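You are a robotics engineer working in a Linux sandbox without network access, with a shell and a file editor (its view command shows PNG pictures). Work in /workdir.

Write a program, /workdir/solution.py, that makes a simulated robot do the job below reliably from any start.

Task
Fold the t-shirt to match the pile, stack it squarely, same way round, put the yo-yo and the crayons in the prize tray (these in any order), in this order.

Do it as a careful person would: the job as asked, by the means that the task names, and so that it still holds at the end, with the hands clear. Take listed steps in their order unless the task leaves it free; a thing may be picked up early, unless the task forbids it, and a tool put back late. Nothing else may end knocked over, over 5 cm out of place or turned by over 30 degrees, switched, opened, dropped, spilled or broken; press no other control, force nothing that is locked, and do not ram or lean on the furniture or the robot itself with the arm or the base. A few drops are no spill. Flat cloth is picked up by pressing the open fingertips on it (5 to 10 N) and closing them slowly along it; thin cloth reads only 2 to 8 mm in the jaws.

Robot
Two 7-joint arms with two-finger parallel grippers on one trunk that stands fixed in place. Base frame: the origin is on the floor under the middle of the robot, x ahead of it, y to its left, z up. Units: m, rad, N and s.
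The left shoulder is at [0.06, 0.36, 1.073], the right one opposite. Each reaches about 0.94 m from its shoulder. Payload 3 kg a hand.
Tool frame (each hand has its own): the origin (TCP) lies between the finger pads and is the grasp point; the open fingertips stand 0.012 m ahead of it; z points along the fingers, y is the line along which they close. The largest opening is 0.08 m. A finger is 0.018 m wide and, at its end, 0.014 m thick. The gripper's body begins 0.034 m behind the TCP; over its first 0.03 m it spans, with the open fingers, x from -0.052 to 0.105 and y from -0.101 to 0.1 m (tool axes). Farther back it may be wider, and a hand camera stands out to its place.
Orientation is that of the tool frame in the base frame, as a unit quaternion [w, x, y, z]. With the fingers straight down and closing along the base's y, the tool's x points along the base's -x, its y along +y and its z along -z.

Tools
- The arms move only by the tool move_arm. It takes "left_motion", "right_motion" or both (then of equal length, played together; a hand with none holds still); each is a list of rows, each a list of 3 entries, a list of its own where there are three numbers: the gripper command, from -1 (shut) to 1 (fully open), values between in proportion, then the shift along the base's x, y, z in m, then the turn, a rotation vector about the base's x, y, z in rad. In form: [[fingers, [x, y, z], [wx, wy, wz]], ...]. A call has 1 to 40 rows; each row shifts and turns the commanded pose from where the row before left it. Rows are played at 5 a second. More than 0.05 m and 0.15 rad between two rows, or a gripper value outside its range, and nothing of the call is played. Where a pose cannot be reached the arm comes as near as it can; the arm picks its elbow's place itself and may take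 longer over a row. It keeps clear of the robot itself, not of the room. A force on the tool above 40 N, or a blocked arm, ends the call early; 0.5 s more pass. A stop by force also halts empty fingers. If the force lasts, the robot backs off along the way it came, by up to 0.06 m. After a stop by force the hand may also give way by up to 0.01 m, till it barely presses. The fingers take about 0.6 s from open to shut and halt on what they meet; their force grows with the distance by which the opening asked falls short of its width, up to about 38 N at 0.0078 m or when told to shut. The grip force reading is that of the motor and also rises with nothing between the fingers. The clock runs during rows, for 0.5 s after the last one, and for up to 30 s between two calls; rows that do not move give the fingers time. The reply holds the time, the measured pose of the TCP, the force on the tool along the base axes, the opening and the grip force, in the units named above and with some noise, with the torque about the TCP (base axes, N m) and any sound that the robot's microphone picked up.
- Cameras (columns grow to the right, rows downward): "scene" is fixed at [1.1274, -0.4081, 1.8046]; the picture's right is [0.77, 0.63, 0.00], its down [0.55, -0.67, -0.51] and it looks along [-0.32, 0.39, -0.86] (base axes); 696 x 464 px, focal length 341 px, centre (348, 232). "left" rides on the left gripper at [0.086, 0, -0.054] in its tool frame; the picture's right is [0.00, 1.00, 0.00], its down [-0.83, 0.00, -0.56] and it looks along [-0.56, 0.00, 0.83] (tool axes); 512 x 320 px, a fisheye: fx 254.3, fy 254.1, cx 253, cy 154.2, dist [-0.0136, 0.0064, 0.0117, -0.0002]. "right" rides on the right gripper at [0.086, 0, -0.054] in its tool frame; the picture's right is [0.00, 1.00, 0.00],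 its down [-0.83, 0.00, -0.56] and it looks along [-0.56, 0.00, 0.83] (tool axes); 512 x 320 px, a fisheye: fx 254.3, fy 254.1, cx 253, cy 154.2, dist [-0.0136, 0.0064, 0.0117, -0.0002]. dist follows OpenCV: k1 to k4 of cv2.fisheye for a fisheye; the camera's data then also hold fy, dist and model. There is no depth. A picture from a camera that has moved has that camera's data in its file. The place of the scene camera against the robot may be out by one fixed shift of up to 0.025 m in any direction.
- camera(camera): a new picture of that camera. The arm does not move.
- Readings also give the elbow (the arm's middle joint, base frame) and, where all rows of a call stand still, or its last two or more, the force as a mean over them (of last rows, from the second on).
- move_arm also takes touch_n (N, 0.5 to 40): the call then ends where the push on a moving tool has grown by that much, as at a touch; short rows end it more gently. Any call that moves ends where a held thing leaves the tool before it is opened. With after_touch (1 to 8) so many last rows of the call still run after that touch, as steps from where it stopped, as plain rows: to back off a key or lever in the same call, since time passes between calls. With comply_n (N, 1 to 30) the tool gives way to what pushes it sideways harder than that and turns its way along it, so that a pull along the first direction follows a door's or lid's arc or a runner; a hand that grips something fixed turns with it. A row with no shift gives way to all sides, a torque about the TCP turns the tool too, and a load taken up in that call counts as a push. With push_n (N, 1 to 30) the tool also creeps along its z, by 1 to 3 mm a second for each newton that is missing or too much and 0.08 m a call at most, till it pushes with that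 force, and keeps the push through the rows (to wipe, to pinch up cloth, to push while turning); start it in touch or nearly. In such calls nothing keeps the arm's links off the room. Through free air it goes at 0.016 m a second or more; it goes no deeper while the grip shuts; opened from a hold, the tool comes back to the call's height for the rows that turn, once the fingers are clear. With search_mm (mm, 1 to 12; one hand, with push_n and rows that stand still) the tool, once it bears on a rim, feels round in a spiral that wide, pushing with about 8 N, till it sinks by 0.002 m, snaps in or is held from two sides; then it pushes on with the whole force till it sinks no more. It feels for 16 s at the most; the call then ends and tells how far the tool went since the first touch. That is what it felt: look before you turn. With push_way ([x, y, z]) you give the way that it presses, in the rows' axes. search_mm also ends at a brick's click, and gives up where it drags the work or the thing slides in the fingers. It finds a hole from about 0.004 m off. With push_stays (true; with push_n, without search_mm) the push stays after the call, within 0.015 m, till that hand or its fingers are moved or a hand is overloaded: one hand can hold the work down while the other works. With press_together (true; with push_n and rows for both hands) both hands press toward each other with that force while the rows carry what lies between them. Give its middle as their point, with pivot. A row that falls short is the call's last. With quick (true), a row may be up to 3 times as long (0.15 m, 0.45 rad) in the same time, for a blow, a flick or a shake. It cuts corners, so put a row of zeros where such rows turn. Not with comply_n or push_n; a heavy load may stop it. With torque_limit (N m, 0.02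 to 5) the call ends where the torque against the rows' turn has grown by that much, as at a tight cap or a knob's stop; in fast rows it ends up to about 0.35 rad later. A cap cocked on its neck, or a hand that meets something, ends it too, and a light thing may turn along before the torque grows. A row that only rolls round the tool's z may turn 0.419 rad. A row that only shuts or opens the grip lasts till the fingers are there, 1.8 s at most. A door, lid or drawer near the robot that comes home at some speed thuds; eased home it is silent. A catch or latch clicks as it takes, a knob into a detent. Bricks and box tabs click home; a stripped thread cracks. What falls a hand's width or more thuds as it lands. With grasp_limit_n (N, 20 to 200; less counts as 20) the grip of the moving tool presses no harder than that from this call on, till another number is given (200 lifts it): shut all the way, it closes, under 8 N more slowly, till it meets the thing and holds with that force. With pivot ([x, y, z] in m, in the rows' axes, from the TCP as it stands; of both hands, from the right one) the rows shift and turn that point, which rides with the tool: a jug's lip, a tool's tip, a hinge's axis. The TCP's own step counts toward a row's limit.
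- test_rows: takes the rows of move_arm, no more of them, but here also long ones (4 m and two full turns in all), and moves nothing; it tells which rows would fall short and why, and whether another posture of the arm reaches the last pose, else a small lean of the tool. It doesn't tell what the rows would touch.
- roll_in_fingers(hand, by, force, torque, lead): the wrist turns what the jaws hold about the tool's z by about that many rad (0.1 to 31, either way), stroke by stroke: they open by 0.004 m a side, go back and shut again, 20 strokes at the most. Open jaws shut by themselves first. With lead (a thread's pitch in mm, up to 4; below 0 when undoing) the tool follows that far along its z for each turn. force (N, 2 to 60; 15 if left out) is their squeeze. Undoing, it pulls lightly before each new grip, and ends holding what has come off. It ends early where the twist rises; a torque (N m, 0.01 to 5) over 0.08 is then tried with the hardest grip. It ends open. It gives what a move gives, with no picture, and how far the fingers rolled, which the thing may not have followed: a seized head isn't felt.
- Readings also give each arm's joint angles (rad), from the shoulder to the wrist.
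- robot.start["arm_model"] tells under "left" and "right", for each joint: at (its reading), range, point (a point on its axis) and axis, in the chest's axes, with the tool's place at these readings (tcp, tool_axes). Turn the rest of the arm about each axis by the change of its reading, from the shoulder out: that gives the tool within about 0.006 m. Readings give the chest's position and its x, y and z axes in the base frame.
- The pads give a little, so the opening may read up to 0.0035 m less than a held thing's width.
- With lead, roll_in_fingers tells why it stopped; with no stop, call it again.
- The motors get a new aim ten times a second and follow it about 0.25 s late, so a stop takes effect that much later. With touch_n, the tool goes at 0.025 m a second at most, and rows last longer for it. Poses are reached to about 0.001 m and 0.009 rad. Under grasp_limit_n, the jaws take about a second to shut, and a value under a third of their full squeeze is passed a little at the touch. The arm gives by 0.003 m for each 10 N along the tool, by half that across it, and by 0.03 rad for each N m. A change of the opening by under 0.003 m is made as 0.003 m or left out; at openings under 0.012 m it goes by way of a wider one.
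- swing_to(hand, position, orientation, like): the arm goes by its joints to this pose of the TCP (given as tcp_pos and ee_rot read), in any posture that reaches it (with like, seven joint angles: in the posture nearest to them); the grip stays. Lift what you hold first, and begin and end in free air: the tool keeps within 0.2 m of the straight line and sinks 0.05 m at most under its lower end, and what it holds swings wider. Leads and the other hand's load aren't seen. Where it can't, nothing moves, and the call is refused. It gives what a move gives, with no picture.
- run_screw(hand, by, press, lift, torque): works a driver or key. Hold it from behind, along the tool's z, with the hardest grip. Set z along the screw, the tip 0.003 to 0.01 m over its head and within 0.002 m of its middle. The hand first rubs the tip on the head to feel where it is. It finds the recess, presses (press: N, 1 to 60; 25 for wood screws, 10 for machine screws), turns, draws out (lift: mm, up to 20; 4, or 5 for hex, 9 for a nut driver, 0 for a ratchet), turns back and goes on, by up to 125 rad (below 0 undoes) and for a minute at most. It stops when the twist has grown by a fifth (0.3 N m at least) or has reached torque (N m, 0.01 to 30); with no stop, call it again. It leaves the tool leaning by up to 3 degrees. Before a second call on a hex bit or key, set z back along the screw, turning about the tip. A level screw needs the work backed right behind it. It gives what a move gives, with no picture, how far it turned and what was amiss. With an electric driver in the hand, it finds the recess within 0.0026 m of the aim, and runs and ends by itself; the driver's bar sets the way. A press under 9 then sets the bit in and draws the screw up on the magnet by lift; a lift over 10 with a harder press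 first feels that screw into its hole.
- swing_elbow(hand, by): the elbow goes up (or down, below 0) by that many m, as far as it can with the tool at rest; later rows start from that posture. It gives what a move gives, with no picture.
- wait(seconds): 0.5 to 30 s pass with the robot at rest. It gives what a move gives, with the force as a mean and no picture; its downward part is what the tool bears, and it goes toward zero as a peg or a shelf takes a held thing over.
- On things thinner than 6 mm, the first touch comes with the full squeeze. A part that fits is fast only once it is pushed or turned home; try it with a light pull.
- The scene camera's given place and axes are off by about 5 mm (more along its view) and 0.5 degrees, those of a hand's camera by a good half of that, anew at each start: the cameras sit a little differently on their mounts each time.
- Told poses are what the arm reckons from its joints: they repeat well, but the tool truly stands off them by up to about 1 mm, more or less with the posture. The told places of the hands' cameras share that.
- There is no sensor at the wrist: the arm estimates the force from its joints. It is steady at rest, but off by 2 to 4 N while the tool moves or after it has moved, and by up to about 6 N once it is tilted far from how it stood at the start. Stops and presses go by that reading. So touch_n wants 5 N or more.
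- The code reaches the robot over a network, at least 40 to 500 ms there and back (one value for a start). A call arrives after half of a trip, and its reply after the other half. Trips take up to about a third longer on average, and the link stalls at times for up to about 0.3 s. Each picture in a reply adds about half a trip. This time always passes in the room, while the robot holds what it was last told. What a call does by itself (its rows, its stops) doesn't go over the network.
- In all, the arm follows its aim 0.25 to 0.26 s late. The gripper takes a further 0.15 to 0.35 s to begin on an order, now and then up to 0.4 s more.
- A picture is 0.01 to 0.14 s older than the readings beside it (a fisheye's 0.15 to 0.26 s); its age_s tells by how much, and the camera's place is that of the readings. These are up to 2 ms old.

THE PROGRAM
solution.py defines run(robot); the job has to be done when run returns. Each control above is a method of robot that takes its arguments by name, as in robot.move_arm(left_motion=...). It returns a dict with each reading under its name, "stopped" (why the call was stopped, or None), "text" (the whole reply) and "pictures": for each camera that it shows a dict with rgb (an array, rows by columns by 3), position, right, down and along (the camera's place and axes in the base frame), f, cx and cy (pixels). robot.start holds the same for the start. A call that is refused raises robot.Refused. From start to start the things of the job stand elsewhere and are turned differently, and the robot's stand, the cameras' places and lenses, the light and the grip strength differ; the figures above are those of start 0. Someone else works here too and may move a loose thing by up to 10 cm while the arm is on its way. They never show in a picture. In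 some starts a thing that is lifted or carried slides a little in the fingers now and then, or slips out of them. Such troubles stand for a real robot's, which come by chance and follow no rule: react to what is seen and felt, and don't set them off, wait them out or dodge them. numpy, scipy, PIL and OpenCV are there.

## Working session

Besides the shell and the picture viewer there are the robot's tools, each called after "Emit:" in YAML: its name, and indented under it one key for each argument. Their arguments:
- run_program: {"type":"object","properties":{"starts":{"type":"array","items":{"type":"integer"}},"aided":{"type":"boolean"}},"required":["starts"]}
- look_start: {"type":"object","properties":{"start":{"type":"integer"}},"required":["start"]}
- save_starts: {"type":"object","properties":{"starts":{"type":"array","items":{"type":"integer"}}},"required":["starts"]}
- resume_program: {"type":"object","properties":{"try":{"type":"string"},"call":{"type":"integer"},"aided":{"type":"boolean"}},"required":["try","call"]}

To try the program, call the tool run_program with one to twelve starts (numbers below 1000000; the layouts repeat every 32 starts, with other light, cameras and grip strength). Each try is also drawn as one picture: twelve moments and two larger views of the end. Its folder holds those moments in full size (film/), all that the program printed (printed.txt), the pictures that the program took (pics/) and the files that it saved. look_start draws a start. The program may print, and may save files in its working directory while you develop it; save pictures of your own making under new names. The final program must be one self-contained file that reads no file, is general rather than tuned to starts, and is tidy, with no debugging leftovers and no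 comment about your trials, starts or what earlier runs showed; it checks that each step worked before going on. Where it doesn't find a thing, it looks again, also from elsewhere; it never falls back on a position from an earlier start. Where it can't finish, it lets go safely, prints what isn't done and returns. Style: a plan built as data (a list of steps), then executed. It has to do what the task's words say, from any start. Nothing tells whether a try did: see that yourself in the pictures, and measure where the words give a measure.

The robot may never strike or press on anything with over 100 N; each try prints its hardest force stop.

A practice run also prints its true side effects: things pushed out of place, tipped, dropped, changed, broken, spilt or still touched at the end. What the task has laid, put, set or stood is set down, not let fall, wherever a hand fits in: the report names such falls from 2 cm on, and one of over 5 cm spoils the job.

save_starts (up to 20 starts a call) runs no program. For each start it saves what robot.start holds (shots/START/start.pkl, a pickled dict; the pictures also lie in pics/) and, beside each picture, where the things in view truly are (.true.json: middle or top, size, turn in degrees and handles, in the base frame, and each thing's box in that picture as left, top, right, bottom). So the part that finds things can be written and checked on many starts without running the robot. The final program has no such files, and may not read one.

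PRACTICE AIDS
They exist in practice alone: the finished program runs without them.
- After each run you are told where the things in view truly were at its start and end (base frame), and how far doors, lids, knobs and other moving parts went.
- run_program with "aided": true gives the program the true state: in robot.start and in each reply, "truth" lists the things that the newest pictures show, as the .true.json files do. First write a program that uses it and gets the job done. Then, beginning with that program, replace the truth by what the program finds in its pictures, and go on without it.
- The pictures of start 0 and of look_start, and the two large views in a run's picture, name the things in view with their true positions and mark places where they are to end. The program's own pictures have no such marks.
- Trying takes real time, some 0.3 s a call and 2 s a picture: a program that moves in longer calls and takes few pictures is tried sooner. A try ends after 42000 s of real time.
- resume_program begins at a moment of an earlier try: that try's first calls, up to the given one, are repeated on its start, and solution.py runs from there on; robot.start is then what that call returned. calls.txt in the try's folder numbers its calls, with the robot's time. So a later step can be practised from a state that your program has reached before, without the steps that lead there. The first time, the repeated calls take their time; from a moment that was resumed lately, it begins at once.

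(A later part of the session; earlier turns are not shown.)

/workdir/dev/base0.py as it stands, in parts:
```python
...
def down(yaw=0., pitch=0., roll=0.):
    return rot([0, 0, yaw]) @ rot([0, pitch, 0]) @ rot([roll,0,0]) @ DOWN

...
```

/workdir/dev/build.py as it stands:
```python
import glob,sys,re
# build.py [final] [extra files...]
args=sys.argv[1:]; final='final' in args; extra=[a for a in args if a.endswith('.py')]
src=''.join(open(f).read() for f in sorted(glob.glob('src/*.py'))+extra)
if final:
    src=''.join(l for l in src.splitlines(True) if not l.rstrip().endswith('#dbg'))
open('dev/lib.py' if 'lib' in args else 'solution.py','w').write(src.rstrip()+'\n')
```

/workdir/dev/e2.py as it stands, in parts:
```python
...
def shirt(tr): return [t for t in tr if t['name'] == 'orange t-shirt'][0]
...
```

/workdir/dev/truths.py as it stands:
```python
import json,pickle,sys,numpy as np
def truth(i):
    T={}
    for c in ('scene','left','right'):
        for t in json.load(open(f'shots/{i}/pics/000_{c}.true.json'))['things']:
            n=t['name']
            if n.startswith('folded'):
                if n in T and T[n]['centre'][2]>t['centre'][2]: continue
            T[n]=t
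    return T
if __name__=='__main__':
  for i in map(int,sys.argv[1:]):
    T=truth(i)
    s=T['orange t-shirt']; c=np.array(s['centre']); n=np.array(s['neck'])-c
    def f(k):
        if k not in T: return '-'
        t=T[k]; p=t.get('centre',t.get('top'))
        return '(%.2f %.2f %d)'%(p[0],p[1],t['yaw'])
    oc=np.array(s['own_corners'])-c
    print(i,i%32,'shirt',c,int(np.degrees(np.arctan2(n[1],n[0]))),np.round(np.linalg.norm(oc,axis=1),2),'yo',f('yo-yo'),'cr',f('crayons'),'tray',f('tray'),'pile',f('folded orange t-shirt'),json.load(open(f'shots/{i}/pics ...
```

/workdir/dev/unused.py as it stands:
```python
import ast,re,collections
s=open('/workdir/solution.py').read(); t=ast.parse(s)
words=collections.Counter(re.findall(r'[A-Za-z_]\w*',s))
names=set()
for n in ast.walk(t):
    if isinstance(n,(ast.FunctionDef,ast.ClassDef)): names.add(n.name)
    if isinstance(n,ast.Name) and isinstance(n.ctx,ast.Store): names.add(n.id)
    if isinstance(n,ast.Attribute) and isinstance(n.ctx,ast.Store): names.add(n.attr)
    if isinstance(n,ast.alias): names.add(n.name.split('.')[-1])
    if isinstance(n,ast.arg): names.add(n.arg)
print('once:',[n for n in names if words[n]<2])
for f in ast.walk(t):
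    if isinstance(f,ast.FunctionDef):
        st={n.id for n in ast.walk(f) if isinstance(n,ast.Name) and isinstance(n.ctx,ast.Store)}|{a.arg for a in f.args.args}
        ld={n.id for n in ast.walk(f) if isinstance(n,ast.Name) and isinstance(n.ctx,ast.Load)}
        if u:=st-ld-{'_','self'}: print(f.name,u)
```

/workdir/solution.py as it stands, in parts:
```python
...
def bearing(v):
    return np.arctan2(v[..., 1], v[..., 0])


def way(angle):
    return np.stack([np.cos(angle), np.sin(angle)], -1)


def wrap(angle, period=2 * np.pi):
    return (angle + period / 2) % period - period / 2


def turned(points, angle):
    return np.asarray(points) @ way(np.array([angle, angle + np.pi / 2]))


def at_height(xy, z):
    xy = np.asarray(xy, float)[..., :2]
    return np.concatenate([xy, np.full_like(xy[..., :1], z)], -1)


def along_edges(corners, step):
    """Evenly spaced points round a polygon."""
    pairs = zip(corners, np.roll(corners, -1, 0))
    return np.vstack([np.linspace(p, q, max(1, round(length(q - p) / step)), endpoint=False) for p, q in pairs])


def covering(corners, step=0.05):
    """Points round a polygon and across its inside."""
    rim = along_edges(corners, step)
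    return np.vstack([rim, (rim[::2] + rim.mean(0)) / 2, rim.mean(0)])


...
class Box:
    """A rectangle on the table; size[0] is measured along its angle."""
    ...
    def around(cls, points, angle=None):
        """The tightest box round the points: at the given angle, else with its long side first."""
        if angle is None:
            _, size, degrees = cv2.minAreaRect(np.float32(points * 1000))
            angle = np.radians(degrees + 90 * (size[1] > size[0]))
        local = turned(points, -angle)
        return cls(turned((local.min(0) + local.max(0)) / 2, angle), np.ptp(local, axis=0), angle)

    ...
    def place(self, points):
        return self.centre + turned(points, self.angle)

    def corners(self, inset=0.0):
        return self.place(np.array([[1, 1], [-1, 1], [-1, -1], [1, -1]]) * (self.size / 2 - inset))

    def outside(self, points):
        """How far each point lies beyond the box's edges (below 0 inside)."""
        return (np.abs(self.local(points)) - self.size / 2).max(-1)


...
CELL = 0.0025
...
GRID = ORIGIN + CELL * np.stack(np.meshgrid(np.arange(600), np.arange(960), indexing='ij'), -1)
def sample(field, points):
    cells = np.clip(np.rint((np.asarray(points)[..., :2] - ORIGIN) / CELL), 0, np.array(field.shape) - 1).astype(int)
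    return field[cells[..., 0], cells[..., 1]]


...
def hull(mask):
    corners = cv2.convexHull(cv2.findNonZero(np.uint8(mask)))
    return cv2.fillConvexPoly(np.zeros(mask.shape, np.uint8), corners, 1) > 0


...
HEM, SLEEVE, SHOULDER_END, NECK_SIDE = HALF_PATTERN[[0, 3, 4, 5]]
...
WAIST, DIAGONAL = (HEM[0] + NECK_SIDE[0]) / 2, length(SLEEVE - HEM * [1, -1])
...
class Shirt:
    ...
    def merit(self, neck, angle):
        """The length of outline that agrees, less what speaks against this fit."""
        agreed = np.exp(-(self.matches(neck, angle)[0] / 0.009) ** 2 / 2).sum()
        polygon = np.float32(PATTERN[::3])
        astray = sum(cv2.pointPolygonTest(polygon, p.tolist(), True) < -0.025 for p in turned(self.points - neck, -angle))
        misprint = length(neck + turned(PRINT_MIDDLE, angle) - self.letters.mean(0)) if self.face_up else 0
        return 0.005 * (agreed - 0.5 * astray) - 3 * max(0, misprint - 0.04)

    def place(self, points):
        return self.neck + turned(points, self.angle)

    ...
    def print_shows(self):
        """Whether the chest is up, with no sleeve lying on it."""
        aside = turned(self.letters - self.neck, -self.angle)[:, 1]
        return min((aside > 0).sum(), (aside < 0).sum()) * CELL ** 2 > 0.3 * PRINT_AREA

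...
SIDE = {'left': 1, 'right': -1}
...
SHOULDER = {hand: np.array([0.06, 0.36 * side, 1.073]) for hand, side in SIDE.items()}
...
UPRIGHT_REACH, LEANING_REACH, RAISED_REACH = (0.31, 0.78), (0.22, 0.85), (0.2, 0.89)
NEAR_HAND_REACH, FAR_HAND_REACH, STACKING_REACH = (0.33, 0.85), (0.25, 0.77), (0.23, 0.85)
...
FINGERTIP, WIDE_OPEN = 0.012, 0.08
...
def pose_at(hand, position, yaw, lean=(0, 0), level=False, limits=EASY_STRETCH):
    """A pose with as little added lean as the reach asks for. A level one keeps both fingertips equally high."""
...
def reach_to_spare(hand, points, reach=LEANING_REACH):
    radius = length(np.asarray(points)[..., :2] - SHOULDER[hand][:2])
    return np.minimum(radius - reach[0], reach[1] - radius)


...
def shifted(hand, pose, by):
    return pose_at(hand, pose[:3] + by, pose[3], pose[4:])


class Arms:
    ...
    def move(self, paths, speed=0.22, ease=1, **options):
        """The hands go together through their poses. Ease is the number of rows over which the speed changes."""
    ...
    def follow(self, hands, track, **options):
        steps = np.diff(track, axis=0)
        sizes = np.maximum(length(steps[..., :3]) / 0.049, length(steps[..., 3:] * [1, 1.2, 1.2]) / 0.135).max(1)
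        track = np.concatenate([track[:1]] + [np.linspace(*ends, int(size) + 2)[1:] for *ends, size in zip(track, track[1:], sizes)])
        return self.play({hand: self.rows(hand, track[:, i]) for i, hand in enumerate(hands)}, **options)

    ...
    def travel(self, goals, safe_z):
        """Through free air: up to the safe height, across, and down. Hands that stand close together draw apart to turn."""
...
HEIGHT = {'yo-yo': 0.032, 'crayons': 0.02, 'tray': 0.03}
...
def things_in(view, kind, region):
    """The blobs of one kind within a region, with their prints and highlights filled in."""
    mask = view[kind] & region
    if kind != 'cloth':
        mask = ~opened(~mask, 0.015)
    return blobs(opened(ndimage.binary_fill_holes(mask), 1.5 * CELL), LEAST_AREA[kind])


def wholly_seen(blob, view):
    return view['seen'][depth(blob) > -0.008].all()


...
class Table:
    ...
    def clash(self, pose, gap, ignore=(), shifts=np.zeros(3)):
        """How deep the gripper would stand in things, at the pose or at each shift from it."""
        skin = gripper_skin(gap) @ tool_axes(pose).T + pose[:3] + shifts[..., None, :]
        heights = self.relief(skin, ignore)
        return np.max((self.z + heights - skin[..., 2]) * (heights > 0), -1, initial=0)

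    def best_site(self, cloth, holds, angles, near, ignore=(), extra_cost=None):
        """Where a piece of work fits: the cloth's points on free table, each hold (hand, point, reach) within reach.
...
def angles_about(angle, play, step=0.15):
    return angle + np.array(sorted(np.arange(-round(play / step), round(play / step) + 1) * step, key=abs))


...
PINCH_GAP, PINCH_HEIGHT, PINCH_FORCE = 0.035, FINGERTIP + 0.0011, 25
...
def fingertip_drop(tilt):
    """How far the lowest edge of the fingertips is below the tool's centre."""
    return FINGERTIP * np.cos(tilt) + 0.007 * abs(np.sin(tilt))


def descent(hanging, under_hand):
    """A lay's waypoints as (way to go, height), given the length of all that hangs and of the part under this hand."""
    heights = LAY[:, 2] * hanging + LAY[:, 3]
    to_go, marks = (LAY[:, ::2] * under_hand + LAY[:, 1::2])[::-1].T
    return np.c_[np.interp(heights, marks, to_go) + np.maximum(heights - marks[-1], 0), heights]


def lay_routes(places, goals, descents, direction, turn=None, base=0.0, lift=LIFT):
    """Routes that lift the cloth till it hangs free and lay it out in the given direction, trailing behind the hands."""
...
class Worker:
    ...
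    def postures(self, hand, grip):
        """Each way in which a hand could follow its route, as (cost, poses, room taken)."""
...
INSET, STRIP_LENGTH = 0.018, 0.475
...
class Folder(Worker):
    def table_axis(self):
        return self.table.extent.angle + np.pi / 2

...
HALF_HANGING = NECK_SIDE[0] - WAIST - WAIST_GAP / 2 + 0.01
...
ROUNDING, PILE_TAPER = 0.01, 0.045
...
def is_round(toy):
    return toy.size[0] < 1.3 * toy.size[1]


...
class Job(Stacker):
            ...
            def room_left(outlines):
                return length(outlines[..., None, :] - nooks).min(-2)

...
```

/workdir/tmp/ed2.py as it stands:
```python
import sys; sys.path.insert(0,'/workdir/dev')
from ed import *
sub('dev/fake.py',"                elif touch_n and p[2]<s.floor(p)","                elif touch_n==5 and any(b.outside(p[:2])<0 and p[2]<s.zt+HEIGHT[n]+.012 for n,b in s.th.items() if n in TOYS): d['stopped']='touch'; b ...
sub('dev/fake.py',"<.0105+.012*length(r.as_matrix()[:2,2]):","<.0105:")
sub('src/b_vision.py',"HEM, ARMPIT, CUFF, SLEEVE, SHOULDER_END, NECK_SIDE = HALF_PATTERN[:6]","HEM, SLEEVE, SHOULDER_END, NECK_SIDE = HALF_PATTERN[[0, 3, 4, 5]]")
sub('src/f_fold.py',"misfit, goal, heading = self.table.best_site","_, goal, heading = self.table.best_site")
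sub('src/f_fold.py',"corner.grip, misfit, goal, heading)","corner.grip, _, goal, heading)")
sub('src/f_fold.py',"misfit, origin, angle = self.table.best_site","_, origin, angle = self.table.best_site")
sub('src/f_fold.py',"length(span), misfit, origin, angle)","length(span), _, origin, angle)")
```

```bash
cd /workdir && cat > /tmp/e3.py <<'EOF'
import sys,re; sys.path.insert(0,'/workdir/dev')
def S(f,a,b):
    f='/workdir/src/'+f+'.py'; t=open(f).read()
    pat=r'\s+'.join(map(re.escape,a.split())); m=list(re.finditer(pat,t)); assert len(m)==1,(f,a,len(m))
    open(f,'w').write(t[:m[0].start()]+b+t[m[0].end():])
S('b_vision','''self.recognised = self.merit(self.neck, self.angle) > (0.25 if expected else 0.4 if self.print_shows() else 0.55)''',
'''least_merit = 0.25 if expected else 0.4 if self.print_shows() else 0.55
        self.recognised = self.merit(self.neck, self.angle) > least_merit''')
S('c_arms','''Lowers the hand and returns whether it met something. One stop may be noise, so it takes two at the same height.''','Lowers the hand; returns whether it met something. One stop may be noise, so it takes two at one height.')
S('c_arms','Through free air: up to the safe height, across, and down. Hands that stand close together draw apart to turn.','Through free air: up to the safe height, across, and down. Hands that are close draw apart to turn.')
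S('c_arms','Brings the elbow back over the line from shoulder to hand if it has wandered off. The hand has to be in free air.','With the hand in free air, brings a stray elbow back over the line from shoulder to hand.')
S('c_arms','''track = np.concatenate([track[:1]] + [np.linspace(*ends, int(size) + 2)[1:] for *ends, size in zip(track, track[1:], sizes)])''',
'''pieces = [np.linspace(start, end, int(size) + 2)[1:] for start, end, size in zip(track, track[1:], sizes)]
        track = np.concatenate([track[:1], *pieces])''')
S('c_arms','''def follow(self, hands, track, **options):''','''def follow(self, hands, track, **options):
        """Plays a track of poses, with any step that is too long for a row split up."""''')
S('d_table','''misfit += ((1.5 if reach == RAISED_REACH else 5) * np.maximum(0.01 - spare, 0) + 0.15 * np.maximum(0.07 - spare, 0))''',
'''misfit += (1.5 if reach == RAISED_REACH else 5) * np.maximum(0.01 - spare, 0)
                misfit += 0.15 * np.maximum(0.07 - spare, 0)''')
S('d_table','''misfit += (6 if reach == FAR_HAND_REACH else 2) * np.maximum(0.08 - sample(self.from_fixtures, places), 0)''',
'''hemmed_in = np.maximum(0.08 - sample(self.from_fixtures, places), 0)
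                    misfit += (6 if reach == FAR_HAND_REACH else 2) * hemmed_in''')
S('e_work',"The line along which a hand's jaws close, its route from there as rows of [x, y, height, turn], and any lean on the way.","The line along which the jaws close, their route as rows of [x, y, height, turn], and any lean on the way.")
S('e_work','Routes that lift the cloth till it hangs free and lay it out in the given direction, trailing behind the hands.','Routes that lift the cloth till it hangs free and lay it out in that direction, trailing behind the hands.')
S('e_work','The hands draw apart till they feel the cloth between them. Returns the shifts that leave it just straight.','The hands draw apart till they feel the cloth. Returns the shifts that leave it just straight.')
S('e_work','''return np.r_[before + across * (after - before) + turned(offset, across * turn), low + up * (top[2] - low), across * turn]''',
'''middle = before + across * (after - before)
        return np.r_[middle + turned(offset, across * turn), low + up * (top[2] - low), across * turn]''')
S('e_work','''above = pose_at(hand, at_height(place, guess + FINGERTIP + 0.03), bearing(place - SHOULDER[hand][:2]), level=True)''',
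'''outward = bearing(place - SHOULDER[hand][:2])
        above = pose_at(hand, at_height(place, guess + FINGERTIP + 0.03), outward, level=True)''')
S('e_work','''choices = [(abs(skew) * (1 if free else 0.3), yaw, tilt) for skew in angles_about(0, 1.5, 0.37) for tilt in (0, 0.4, -0.4, -0.7)''',
'''choices = [(abs(skew) * (1 if free else 0.3), yaw, tilt)
                   for skew, tilt in product(angles_about(0, 1.5, 0.37), (0, 0.4, -0.4, -0.7))''')
S('e_work','''for picks in product(*([p for p in self.postures(hand, grip) if p[0] < most_cost] for hand, grip in grips.items())):''',
'''ways = [[p for p in self.postures(hand, grip) if p[0] < most_cost] for hand, grip in grips.items()]
            for picks in product(*ways):''')
S('e_work','''arms.travel({**idle, **{hand: shifted(hand, paths[hand][0], [0, 0, 0.05]) for hand in hands}}, self.table.z + 0.14)''',
'''above = {hand: shifted(hand, paths[hand][0], [0, 0, 0.05]) for hand in hands}
        arms.travel({**idle, **above}, self.table.z + 0.14)''')
S('e_work','''self.arms.move({hand: shifted(hand, poses[hand], 0.035 * outward[hand]) for hand in SIDE}, speed=0.012, touch_n=5)''',
'''apart = {hand: shifted(hand, poses[hand], 0.035 * outward[hand]) for hand in SIDE}
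        self.arms.move(apart, speed=0.012, touch_n=5)''')
S('f_fold','# Folding a side under, per waypoint: how far inward and how high the hands go, and their share of the way to the fold line.','# Folding a side under, per waypoint: how far inward and how high the hands go, and their share of the way to the fold.')
S('f_fold','Lifts the heap by a corner and lays it out long, to the right. The hand keeps hold; returns it and its way.','Lifts the heap by a corner and lays it out long. The hand keeps hold; returns it and the way it went.')
S('f_fold','It trails away from the robot (1) or toward it (-1). The hand at the sleeve has to reach the trailing shoulder afterwards.','''It trails away from the robot (1) or toward it (-1). The hand at the sleeve has to reach the trailing
        shoulder afterwards.''')
S('f_fold',"The cost of how far the folded strip would have to be dragged along, or the pile's berth be moved aside.","The cost of dragging the folded strip along, or else of moving the pile's berth aside.")
S('f_fold','Lifts one side by its fold line till the rest of it hangs, and lays it back so that this trails underneath.','Lifts one side by its fold line till the flap hangs, and lays it back so that this trails underneath.')
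S('f_fold','''hand = ('right' if reach_to_spare('right', corner.grip) > min(0.02, reach_to_spare('left', corner.grip)) else 'left')''',
'''spare = {hand: reach_to_spare(hand, corner.grip) for hand in SIDE}
        hand = 'right' if spare['right'] > min(0.02, spare['left']) else 'left\'''')
S('f_fold','''holds = [(hand, [0, 0], LEANING_REACH), (hand, [-hanging - 0.035, 0], UPRIGHT_REACH), ('right', [0, 0], LEANING_REACH),
('left', [0.08 - hanging, 0.08], UPRIGHT_REACH), ('left', [0.08 - hanging, -0.08], UPRIGHT_REACH)]
_, goal, heading = self.table.best_site(cloth, holds, angles_about(self.table_axis() + np.pi, 0.6), shirt.middle)''',
'''holds = [(hand, [0, 0], LEANING_REACH), (hand, [-hanging - 0.035, 0], UPRIGHT_REACH)]
        holds += [('right', [0, 0], LEANING_REACH)]
        holds += [('left', [0.08 - hanging, aside], UPRIGHT_REACH) for aside in (0.08, -0.08)]
        to_the_right = angles_about(self.table_axis() + np.pi, 0.6)
        _, goal, heading = self.table.best_site(cloth, holds, to_the_right, shirt.middle)''')
S('f_fold','''cloth = covering(np.array([[-0.02, 0.28], [-0.02, -0.28], [0.35, -0.1], [0.33, 0.03], [0.2, 0.22]]) * [trail, SIDE[sleeve_hand]])''','''cloth = covering(SPREAD_OUT * [trail, SIDE[sleeve_hand]])''')
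S('f_fold','''SIDE_TUCK = np.array([[0, 0, 0], [0.015, 0.06, 0.4], [0.06, 0.11, 0.8], [0.13, 0.115, 1], [-0.016, 0.022, 1]])''',
'''SIDE_TUCK = np.array([[0, 0, 0], [0.015, 0.06, 0.4], [0.06, 0.11, 0.8], [0.13, 0.115, 1], [-0.016, 0.022, 1]])
# The room that the shirt takes when it is laid out by its diagonal, which runs along y.
SPREAD_OUT = np.array([[-0.02, 0.28], [-0.02, -0.28], [0.35, -0.1], [0.33, 0.03], [0.2, 0.22]])''')
S('f_fold','''cloth[:, 1] = side * np.minimum(side * cloth[:, 1], np.interp(cloth[:, 0], (HEM[0], 0), (HEM[1] + 0.01, half + 0.025)))''',
'''held_edge = np.interp(cloth[:, 0], (HEM[0], 0), (HEM[1] + 0.01, half + 0.025))
        cloth[:, 1] = side * np.minimum(side * cloth[:, 1], held_edge)''')
S('f_fold','''x, y = np.moveaxis(turned(along_edges(self.berth.corners(), 0.04) - necks[:, None], -angle) - [WAIST, 0], -1, 0)
along, aside = (STRIP_LENGTH / 2 + 0.04 - x * np.sign(x.mean(1))[:, None], half + 0.04 - y * np.sign(y.mean(1))[:, None])''',
'''berth = turned(along_edges(self.berth.corners(), 0.04) - necks[:, None], -angle)
            x, y = berth[..., 0] - WAIST, berth[..., 1]
            along = STRIP_LENGTH / 2 + 0.04 - x * np.sign(x.mean(1))[:, None]
            aside = half + 0.04 - y * np.sign(y.mean(1))[:, None]''')
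S('f_fold','''routes = lay_routes(places, neck + turned(points, angle) - direction * PINCH_GAP / 2, descents, direction)''',
'''goals = neck + turned(points, angle) - direction * PINCH_GAP / 2
                routes = lay_routes(places, goals, descents, direction)''')
S('f_fold','''beyond = (shirt.neck - corners['left'].place) @ turned(corners['right'].place - corners['left'].place, np.pi / 2)''',
'''left, right = corners['left'].place, corners['right'].place
        neck_beyond = (shirt.neck - left) @ turned(right - left, np.pi / 2) > 0
        trail = 1 if neck_beyond == shirt.face_up else -1''')
S('f_fold','''sleeve_hand, 1 if (beyond > 0) == shirt.face_up else -1)''','sleeve_hand, trail)')
S('f_fold','''self.strip = Box.around(shirt.outline, box.angle + np.mean([np.polyfit(x[edge], y[edge], 1)[0] for edge in sides]))''',
'''slant = np.mean([np.polyfit(x[edge], y[edge], 1)[0] for edge in sides])
        self.strip = Box.around(shirt.outline, box.angle + slant)''')
S('g_stack','# While the halves hang, the fingers point toward each other (a share of it per waypoint); it keeps the sides from flaring.','# While the halves hang, the fingers point toward each other (a share per waypoint), so that the sides do not flare.')
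S('g_stack','''for blob in things_in(view, 'cloth', (last.outside(GRID) < (margin if self.home else 0.18)) & clear_of_strip)[:1]:''',
'''nearby = last.outside(GRID) < (margin if self.home else 0.18)
            for blob in things_in(view, 'cloth', nearby & clear_of_strip)[:1]:''')
S('g_stack','''if (wholly_seen(hull(blob), view) and (not self.home or 0.75 < blob.sum() * CELL ** 2 / last.size.prod() < 1.3)):''',
'''size_fits = not self.home or 0.75 < blob.sum() * CELL ** 2 / last.size.prod() < 1.3
                if size_fits and wholly_seen(hull(blob), view):''')
S('g_stack','''costs += 4 * np.maximum(0.04 - spare, 0) + sum(2 * np.maximum(-reach_to_spare(arm, laid, (0.28, 1)), 0) for arm in SIDE)''',
'''costs += 4 * np.maximum(0.04 - spare, 0)
                costs += sum(2 * np.maximum(-reach_to_spare(arm, laid, (0.28, 1)), 0) for arm in SIDE)''')
S('g_stack','''routes = lay_routes(self.strip.place([[waist, edge] for edge in edges]) + shift, pile.place([hold, hold * [1, -1]]),
[descent(HALF_HANGING, HALF_HANGING)] * 2, -way(pile.angle),''',
'''places, goals = self.strip.place([[waist, edge] for edge in edges]) + shift, pile.place([hold, hold * [1, -1]])
        routes = lay_routes(places, goals, [descent(HALF_HANGING, HALF_HANGING)] * 2, -way(pile.angle),''')
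S('g_stack','''routes = lay_routes(pile.place(self.on_pile.place(points + [self.on_pile.size[0] / 2 - 0.02, 0])), neck + turned(points, angle),
[descent(hanging, hanging)] * 2, way(angle))''',
'''shoulders = pile.place(self.on_pile.place(points + [self.on_pile.size[0] / 2 - 0.02, 0]))
        routes = lay_routes(shoulders, neck + turned(points, angle), [descent(hanging, hanging)] * 2, way(angle))''')
S('g_stack','''if (sticking_out > 0.02 or off_edges > 0.027 or off_middle > 0.025 or np.abs(self.on_pile.size - pile.size - ROUNDING).max() > 0.026):''',
'''off_size = np.abs(self.on_pile.size - pile.size - ROUNDING).max()
        if sticking_out > 0.02 or off_edges > 0.027 or off_middle > 0.025 or off_size > 0.026:''')
S('h_toys','Presses the fingertips lightly on a toy that cannot be taken where it lies, and slides it toward the robot.','Presses lightly on a toy that cannot be taken where it lies, and slides it toward the robot.')
S('h_toys','Poses low over the table from one place to another, by way of a point that keeps hand and toy off other things.','Poses low over the table, by way of a point that keeps hand and toy off other things.')
S('h_toys','''return (way(np.arange(8) * np.pi / 4) * toy.size[1] / 2 if is_round(toy) else along_edges(toy.corners(), 0.02) - toy.centre)''',
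'''if is_round(toy):
        return way(np.arange(8) * np.pi / 4) * toy.size[1] / 2
    return along_edges(toy.corners(), 0.02) - toy.centre''')
S('h_toys','''press = min((np.r_[spot, table.z + HEIGHT[name] + fingertip_drop(tilt), middle + wrap(angle + np.pi - middle), tilt * way(angle)]
for spot, tilt, angle in product(spots, (0.55, 0.7, 0.82), angles_about(outward, 0.6))), key=cost)
pulls = at_height(-0.11 * way(angles_about(outward, 0.6)), 0)
pull = max(pulls, key=lambda pull: min(0.06, table.room(toy.centre + np.outer((0.5, 1), pull[:2]), [name]).min())
- 5 * table.clash(press, 0, [name], np.outer((0.5, 1), pull)).max())''',
'''top = table.z + HEIGHT[name]
        press = min((np.r_[spot, top + fingertip_drop(tilt), middle + wrap(angle + np.pi - middle), tilt * way(angle)]
                     for spot, tilt, angle in product(spots, (0.55, 0.7, 0.82), angles_about(outward, 0.6))), key=cost)

        def freedom(shift):
            on_the_way = np.outer((0.5, 1), shift)
            room = table.room(toy.centre + on_the_way[:, :2], [name]).min()
            return min(0.06, room) - 5 * table.clash(press, 0, [name], on_the_way).max()
        pull = max(at_height(-0.11 * way(angles_about(outward, 0.6)), 0), key=freedom)''')
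S('h_toys','''hogging = np.min(np.interp(room_left(outline), (0, 0.047, 0.06), (0.24, 0.006, 0)) + remote - remote.min(), -1)
return ((10 * np.maximum(0.003 - margins, 0) + np.maximum(0.011 - margins, 0)).sum(0) + is_first * hogging)''',
'''tight = 10 * np.maximum(0.003 - margins, 0) + np.maximum(0.011 - margins, 0)
                hogging = np.interp(room_left(outline), (0, 0.047, 0.06), (0.24, 0.006, 0)) + remote - remote.min()
                return tight.sum(0) + is_first * hogging.min(-1)''')
S('i_plan','''"""After a failure, mend runs and the plan goes on from so many steps back. When the tries are used up, or the
clock is past the step's patience (s), the job goes on if the step is not vital; otherwise only those that tidy up follow."""''',
'''"""One step of the job. After a failure, mend runs and the plan goes on from so many steps back.

    When the tries are used up, or the clock is past the step's patience (s), the job goes on if the step is not
    vital; otherwise only the steps that tidy up follow."""''')
EOF
python3 /tmp/e3.py && cp /tmp/e3.py /tmp/e3_done.py && head -5 /tmp/e3.py > dev/ed2.py && python3 dev/wrap.py && python3 dev/build.py final && awk 'length>120{print NR": "$0}' solution.py; python3 dev/unused.py; python3 dev/build.py lib; OMP_NUM_THREADS=1 python3 dev/t_fake.py 0 215 219 30 46 107 316 202 2 4 6 9
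```

```text
once: ['numpy']
on_table {'rim'}
0 34s sim491 yl17 diag flat side strip one turned cl17 cr29 yl17 yr37 toys2 off[0.014 0.004] All done.multiprocessing.pool.RemoteTraceback: 
"""
Traceback (most recent call last):
  File "/workdir/dev/t_fake.py", line 9, in one
    os.chdir('/workdir'); r=Fake(st); d='tmp/f_start%d'%st; os.makedirs(d,exist_ok=True); os.chdir(d); t=time.time(); lib.LOG=open('log.txt','w'); out=io.StringIO()
                            ~~~~^^^^
  File "/workdir/dev/fake.py", line 14, in __init__
    s.start=pickle.load(open(f'/workdir/shots/{start}/start.pkl','rb')); s.d=dict(s.start); T=truth(start); rng=np.random.default_rng(start)
                        ~~~~^^^^^^^^^^^^^^^^^^^^^^^^^^^^^^^^^^^^^^^^^^
FileNotFoundError: [Errno 2] No such file or directory: '/workdir/shots/215/start.pkl'
"""

The above exception was the direct cause of the following exception:

Traceback (most recent call last):
  File "/workdir/dev/t_fake.py", line 33, in <module>
    for l in p.imap(one,S): print(l,flush=True)
             ~~~~~~^^^^^^^
FileNotFoundError: [Errno 2] No such file or directory: '/workdir/shots/215/start.pkl'
```

```bash
cd /workdir && OMP_NUM_THREADS=1 python3 dev/t_fake.py 219 30 46 107 316 202 2 4 6 9 23 55; cat dev/fake.py; cat dev/variants.py
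```

```text
219 30s sim418 yr17 diag flat side strip one turned cl17 cr21 yr21 toys2 off[0.015 0.005] All done.
30 34s sim400 yl17 diag flat side strip turned cl17 cr21 yl17 yr21 toys2 off[0.013 0.004] All done.
46 34s sim365 yl17 one diag flat side strip turned cl17 cr21 yl21 toys2 off[0.013 0.005] All done.
107 37s sim448 cl17 yr17 cr17 diag flat side strip turned cr17 cr21 yr21 toys2 off[0.014 0.005] All done.
316 35s sim382 cl17 yr17 diag flat side strip turned cr21 yr21 toys2 off[0.014 0.004] All done.
202 33s sim482 one diag flat side strip turned cl17 cr37 yl17 yr29 toys2 off[0.016 0.004] All done.
2 35s sim406 cr17 yr17 diag flat side strip one turned cr21 yr21 toys2 off[0.013 0.005] All done.
4 38s sim391 cl17 yl17 diag flat side strip turned cr21 yr21 toys2 off[0.014 0.006] All done.
6 45s sim450 cl17 yl17 diag flat side strip turned cl17 cr21 yl17 yr21 toys2 off[0.014 0.004] All done.
9 39s sim354 yl17 diag flat side strip turned cl17 cr21 yl17 yr21 toys2 off[0.014 0.004] All done.
23 27s sim331 yl17 one diag flat side strip turned cl21 yl21 toys2 off[0.014 0.005] All done.
55 30s sim395 yl17 one diag flat side strip turned cl17 cr21 yl21 toys2 off[0.015 0.005] All done.
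"""kinematic stand-in with painted pictures and a geometric cloth, to catch coding errors and check planning on all stands"""
import numpy as np,pickle,cv2
from scipy.spatial.transform import Rotation as R
import lib
from lib import *
from truths import truth
COL={'table':(130,175,135),'cloth':(205,115,45),'yo-yo':(200,35,35),'crayons':(30,90,190),'tray':(110,50,170),'white':(225,225,225)}
MAT=np.stack(np.meshgrid(np.arange(-.47,.01,.003),np.arange(-.27,.27,.003)),-1).reshape(-1,2)
MAT=MAT[[cv2.pointPolygonTest(np.float32(PATTERN),p.tolist(),False)>0 for p in MAT]]
PRINT=(np.abs(MAT-PRINT_MIDDLE)<[.035,.06]).all(1)
class Fake:
    class Refused(Exception): pass
    def __init__(s,start):
        s.start=pickle.load(open(f'/workdir/shots/{start}/start.pkl','rb')); s.d=dict(s.start); T=truth(start); rng=np.random.default_rng(start)
        P=lambda k:np.array(T[k].get('centre',T[k].get('top'))[:2]); A=lambda k:np.radians(T[k]['yaw']); F='folded orange t-shirt'; L='pizza box leaflet'; H='orange t-shirt'
        s.zt=T['yo-yo']['foot_top_z'][0]
        pairs=[(P(H),(-.135,.36)),(P('tray'),(.15,-.3))]+([(P(F),(-.16,-.33))] if F in T else [])+([(P(L),(.255,.33))]*3 if L in T else [])
        a,b=(np.array(x) for x in zip(*pairs)); ang=np.angle(((a-a.mean(0))@[1,1j]*np.conj((b-b.mean(0))@[1,1j])).sum())
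        s.table=Box(a.mean(0)-turned(b.mean(0),ang),np.array([.7,1.2]),ang)
        s.th={'yo-yo':Box(P('yo-yo'),np.array([.054,.054]),0),'crayons':Box(P('crayons'),np.array([.092,.04]),A('crayons')),'tray':Box(P('tray'),np.array([.17,.12]),A('tray')),
              'pile':Box(P(F),np.array([.232,.208]),A(F)+np.pi/2) if F in T else Box(s.table.place([-.16,rng.uniform(-.38,-.28)]),np.array([.232,.208]),ang+rng.uniform(-.25,.25))}
        s.leaf=Box(s.table.place([.255,.33]),np.array([.193,.42]),ang)
        while min(s.leaf.outside(s.th[k].corners()).min() for k in TOYS)<.03: s.leaf.centre=s.leaf.centre+.005*way(ang)
        tip=np.array(T[H]['own_corners'][3][:2]); s.xy=P(H)+turned(MAT-[-.2,0],0)*.25; k=length(MAT-SLEEVE)<.15
        s.xy[k]=tip+turned(MAT[k]-SLEEVE,bearing(tip-P(H))-1.45)*.7
        s.state='heap'; s.up=False; s.held={}; s.toy={}; s.top=0; s.events=[]; s.rel={}; s.side=1
    def floor(s,p): return s.zt+.041*(s.th['pile'].outside(p[:2])<0)
    def wait(s,seconds): return s.d
    def move_arm(s,touch_n=None,grasp_limit_n=None,push_n=None,push_way=None,**kw):
        d=s.d=dict(s.d,stopped=None,text=''); assert len({len(v) for v in kw.values()})==1
        for k,rows in kw.items():
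            h=k[:-7]; p=np.array(d[h+'_tcp_pos']); r=R.from_quat(np.roll(d[h+'_ee_rot'],-1)); assert 1<=len(rows)<=40
            for g,dp,dr in rows[:6] if touch_n==5 and len(kw)==2 else rows:
                assert np.linalg.norm(dp)<=0.05 and np.linalg.norm(dr)<=0.15,(dp,dr)
                p=p+dp; r=R.from_rotvec(dr)*r
                if h in s.held: s.top=max(s.top,p[2]-s.zt)
                for n in TOYS:
                    if push_n and length(s.th[n].centre-p[:2])<.04: s.th[n].centre=s.th[n].centre+dp[:2]
                if touch_n==10 and abs(g+.125)<.01 and -.018<s.th['tray'].outside(p[:2])<0: s.th['tray'].centre=s.th['tray'].centre+dp[:2]
                if touch_n==18:
                    b=s.th['pile']
                    if b.outside((p-dp)[:2])<.0105:
                        t=r.as_matrix()[:2,1]; slip=(.9 if length(r.as_matrix()[:2,2])>.35 else .3)*((p[:2]+turned(b.centre-(p-dp)[:2],dr[2])-b.centre)@t)*t
                        f=lambda q:p[:2]+turned(q-(p-dp)[:2],dr[2])-slip
                        if b.outside(s.xy.mean(0))<0: s.xy=f(s.xy)
                        b.centre=f(b.centre); b.angle+=dr[2]
                elif touch_n==5 and any(b.outside(p[:2])<0 and p[2]<s.zt+HEIGHT[n]+.012 for n,b in s.th.items() if n in TOYS): d['stopped']='touch'; break
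                elif touch_n and p[2]<s.floor(p)+0.012: p[2]=s.floor(p)+0.012; d['stopped']='touch'; break
            yaw=bearing(r.as_matrix()[:,1]); w=(g+1)*.04
            if g==-1 and h not in s.held and h not in s.toy and grasp_limit_n:
                n=[n for n in TOYS if length(s.th[n].centre-p[:2])<.028]
                if n: s.toy[h]=(n[0],s.th[n[0]].angle-yaw,turned(s.th[n[0]].centre-p[:2],-yaw)*[0,1])
                elif length(s.xy-p[:2]).min()<.01: s.held[h]=(p[:2],yaw)
                else: s.events.append('miss')
            if h in s.toy:
                n,a,o=s.toy[h]; s.th[n].centre=p[:2]+turned(o,yaw); s.th[n].angle=a+yaw; w=max(w,s.th[n].size[1])
                if g>-1: del s.toy[h]; s.events.append('%s%s%.0f'%(n[0],h[0],1e3*(p[2]-s.zt)))
            if h in s.held:
                w=max(w,.006 if s.state=='strip' else .003)
                if s.state=='heap' and s.top>.4 and p[2]<s.zt+.06:
                    u=unit(np.array(rows[len(rows)//2][1][:2])); m=turned(MAT-SLEEVE,-bearing(SLEEVE-HEM*[1,-1])); m[:,1]=np.clip(m[:,1],-.08,.08)
                    s.xy=p[:2]+turned(m*[.97,1]+[.02,0],bearing(u)); s.state='cone'; s.held[h]=(p[:2],yaw)
                if g>-1: s.rel[h]=(*s.held.pop(h),p[:2],yaw)
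            d[h+'_tcp_pos']=p.tolist(); d[h+'_ee_rot']=np.roll(r.as_quat(),1).tolist(); d[h+'_gripper_width']=w
        if s.rel and not s.held: s.released(list(s.rel.values())); s.rel={}; s.top=0
        d['clock']+=0.7+0.2*len(rows)
        return d
    def released(s,G):
        a=np.array([g[0] for g in G]); b=np.array([g[2] for g in G])
        if len(G)==1:
            if s.state=='bundle' and s.top>.2:
                u=unit(s.xy.mean(0)-a[0]); n=turned(u,np.pi/2); s.xy-=2*np.outer((s.xy-a[0])@n,n); s.up=True; s.state='turned'
            s.xy=b[0]+turned(s.xy-a[0],G[0][3]-G[0][1]); s.events.append('one')
        elif s.top<.2 and s.state!='turned':
            n=turned(unit(a[1]-a[0]),np.pi/2); n*=np.sign((s.xy.mean(0)-a[0])@n); e=np.minimum((s.xy-a[0])@n,0); s.xy-=2*np.outer(e,n); s.state={'flat':'side','side':'strip'}.get(s.state,s.state); s.events.append(s.state)
        else:
            src=s.xy
            if s.state in('cone','diag','flat'):
                a=np.array([MAT[(length(s.xy-q)+(0 if s.state=='cone' else s.under)).argmin()] for q in a]); src=MAT
            m=turned(src-a[0],-bearing(a[1]-a[0])); s.under=m[:,1]*np.sign(m[PRINT,1].mean())<-.01; ang=bearing(b[1]-b[0])
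            m[:,1]=(np.abs(m[:,1])-.015)*np.sign(turned(s.last-b[0],-ang)[1]); s.xy=b[0]+turned(m,ang)
            s.state={'cone':'diag','diag':'flat','strip':'turned'}.get(s.state,s.state); s.up=True; s.events.append(s.state)
        bad=[n for n,b in [*s.th.items(),('leaf',s.leaf)] if b.outside(s.xy).min()<-.008 and not(n=='pile' and s.state=='turned')]+['edge']*int(s.table.outside(s.xy).max()>.03)
        if bad: s.events[-1]+='!'+'+'.join(bad)
    def test_rows(s,**kw):
        for rows in kw.values():
            assert len(rows)<=40 and sum(np.linalg.norm(r[1]) for r in rows)<4 and sum(np.linalg.norm(r[2]) for r in rows)<12.5
        assert len({len(v) for v in kw.values()})==1
        T=[np.array(s.d[k[:-7]+'_tcp_pos'])+np.cumsum([r[1] for r in rows],0) for k,rows in kw.items()]; s.last=np.mean([t[-5,:2] for t in T],0)
        return {'text':'every row is in reach'}
    def camera(s,camera):
        shot=dict(s.start['pictures'][camera])
        if camera=='scene': return {'pictures':{'scene':shot}}
        M=R.from_quat(np.roll(s.d[camera+'_ee_rot'],-1)).as_matrix()
        shot.update(position=s.d[camera+'_tcp_pos']+M@CAMERA_PLACE,right=M[:,1],down=M@unit([-.83,0,-.56]),along=M@unit([-.56,0,.83]))
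        pic=Picture(shot); im=np.full((320,512,3),150,np.uint8); px=lambda p:np.int32(np.rint(np.stack(pic.pixels(p),-1)))
        def poly(c,z,k): cv2.fillPoly(im,[px(at_height(along_edges(c,.01),s.zt+z))],COL[k])
        poly(s.table.corners(),0,'table'); poly(s.leaf.corners(),0,'white')
        for n,b in reversed(s.th.items()):
            for z in np.linspace(0,HEIGHT.get(n,.041),4): poly(b.centre+.027*way(np.arange(16)*np.pi/8) if n=='yo-yo' else b.corners(),z,'cloth' if n=='pile' else n)
        b=s.th['pile']; poly(Box(b.place([-.035,0]),np.array([.07,.12]),b.angle).corners(),.041,'white')
        pts=np.c_[s.table.place(np.clip(s.table.local(s.xy),-s.table.size/2-.005,s.table.size/2+.005)),s.zt+.004+.049*(b.outside(s.xy)<0)]
        for k,sel in (('cloth',slice(None)),('white',PRINT&s.up)):
            m=np.zeros((320,512),np.uint8); q=px(pts[sel]); q=q[(q>=0).all(1)&(q<[512,320]).all(1)]; m[q[:,1],q[:,0]]=1
            im[cv2.morphologyEx(m,cv2.MORPH_CLOSE,np.ones((5,5)))>0]=COL[k]
        im[255:,110:145]=im[255:,360:395]=225
        return {'pictures':{camera:dict(shot,rgb=im)}}
import os,sys,collections,numpy as np
sys.path.insert(0,'/workdir/dev')
from truths import truth
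def variants():
    V=collections.defaultdict(list)
    for s in sorted(map(int,os.listdir('/workdir/shots'))):
        T=truth(s); V[(s%32,*np.round(T['orange t-shirt']['centre'][:2],3).tolist())].append(s)
    return V
if __name__=='__main__':
    V=variants(); n=collections.Counter(map(len,V.values())); print(len(V),sorted(n.items()))
    if len(sys.argv)>1:
        for l in range(32): print(l,*['%s%s'%(k[1:],v[:1]+[len(v)]) for k,v in V.items() if k[0]==l])
```

```bash
cd /workdir && python3 dev/build.py final && cp -r src old/src_035 && cp solution.py old/solution_final_035.py && grep -n "dbg\|log(\|snap(\|pickle\|imwrite" solution.py; python3 -c "import solution"
```

```text
159:        red, green, blue = cv2.split(np.log(cv2.GaussianBlur(np.float32(shot['rgb']), (0, 0), 0.8) + 4))
```

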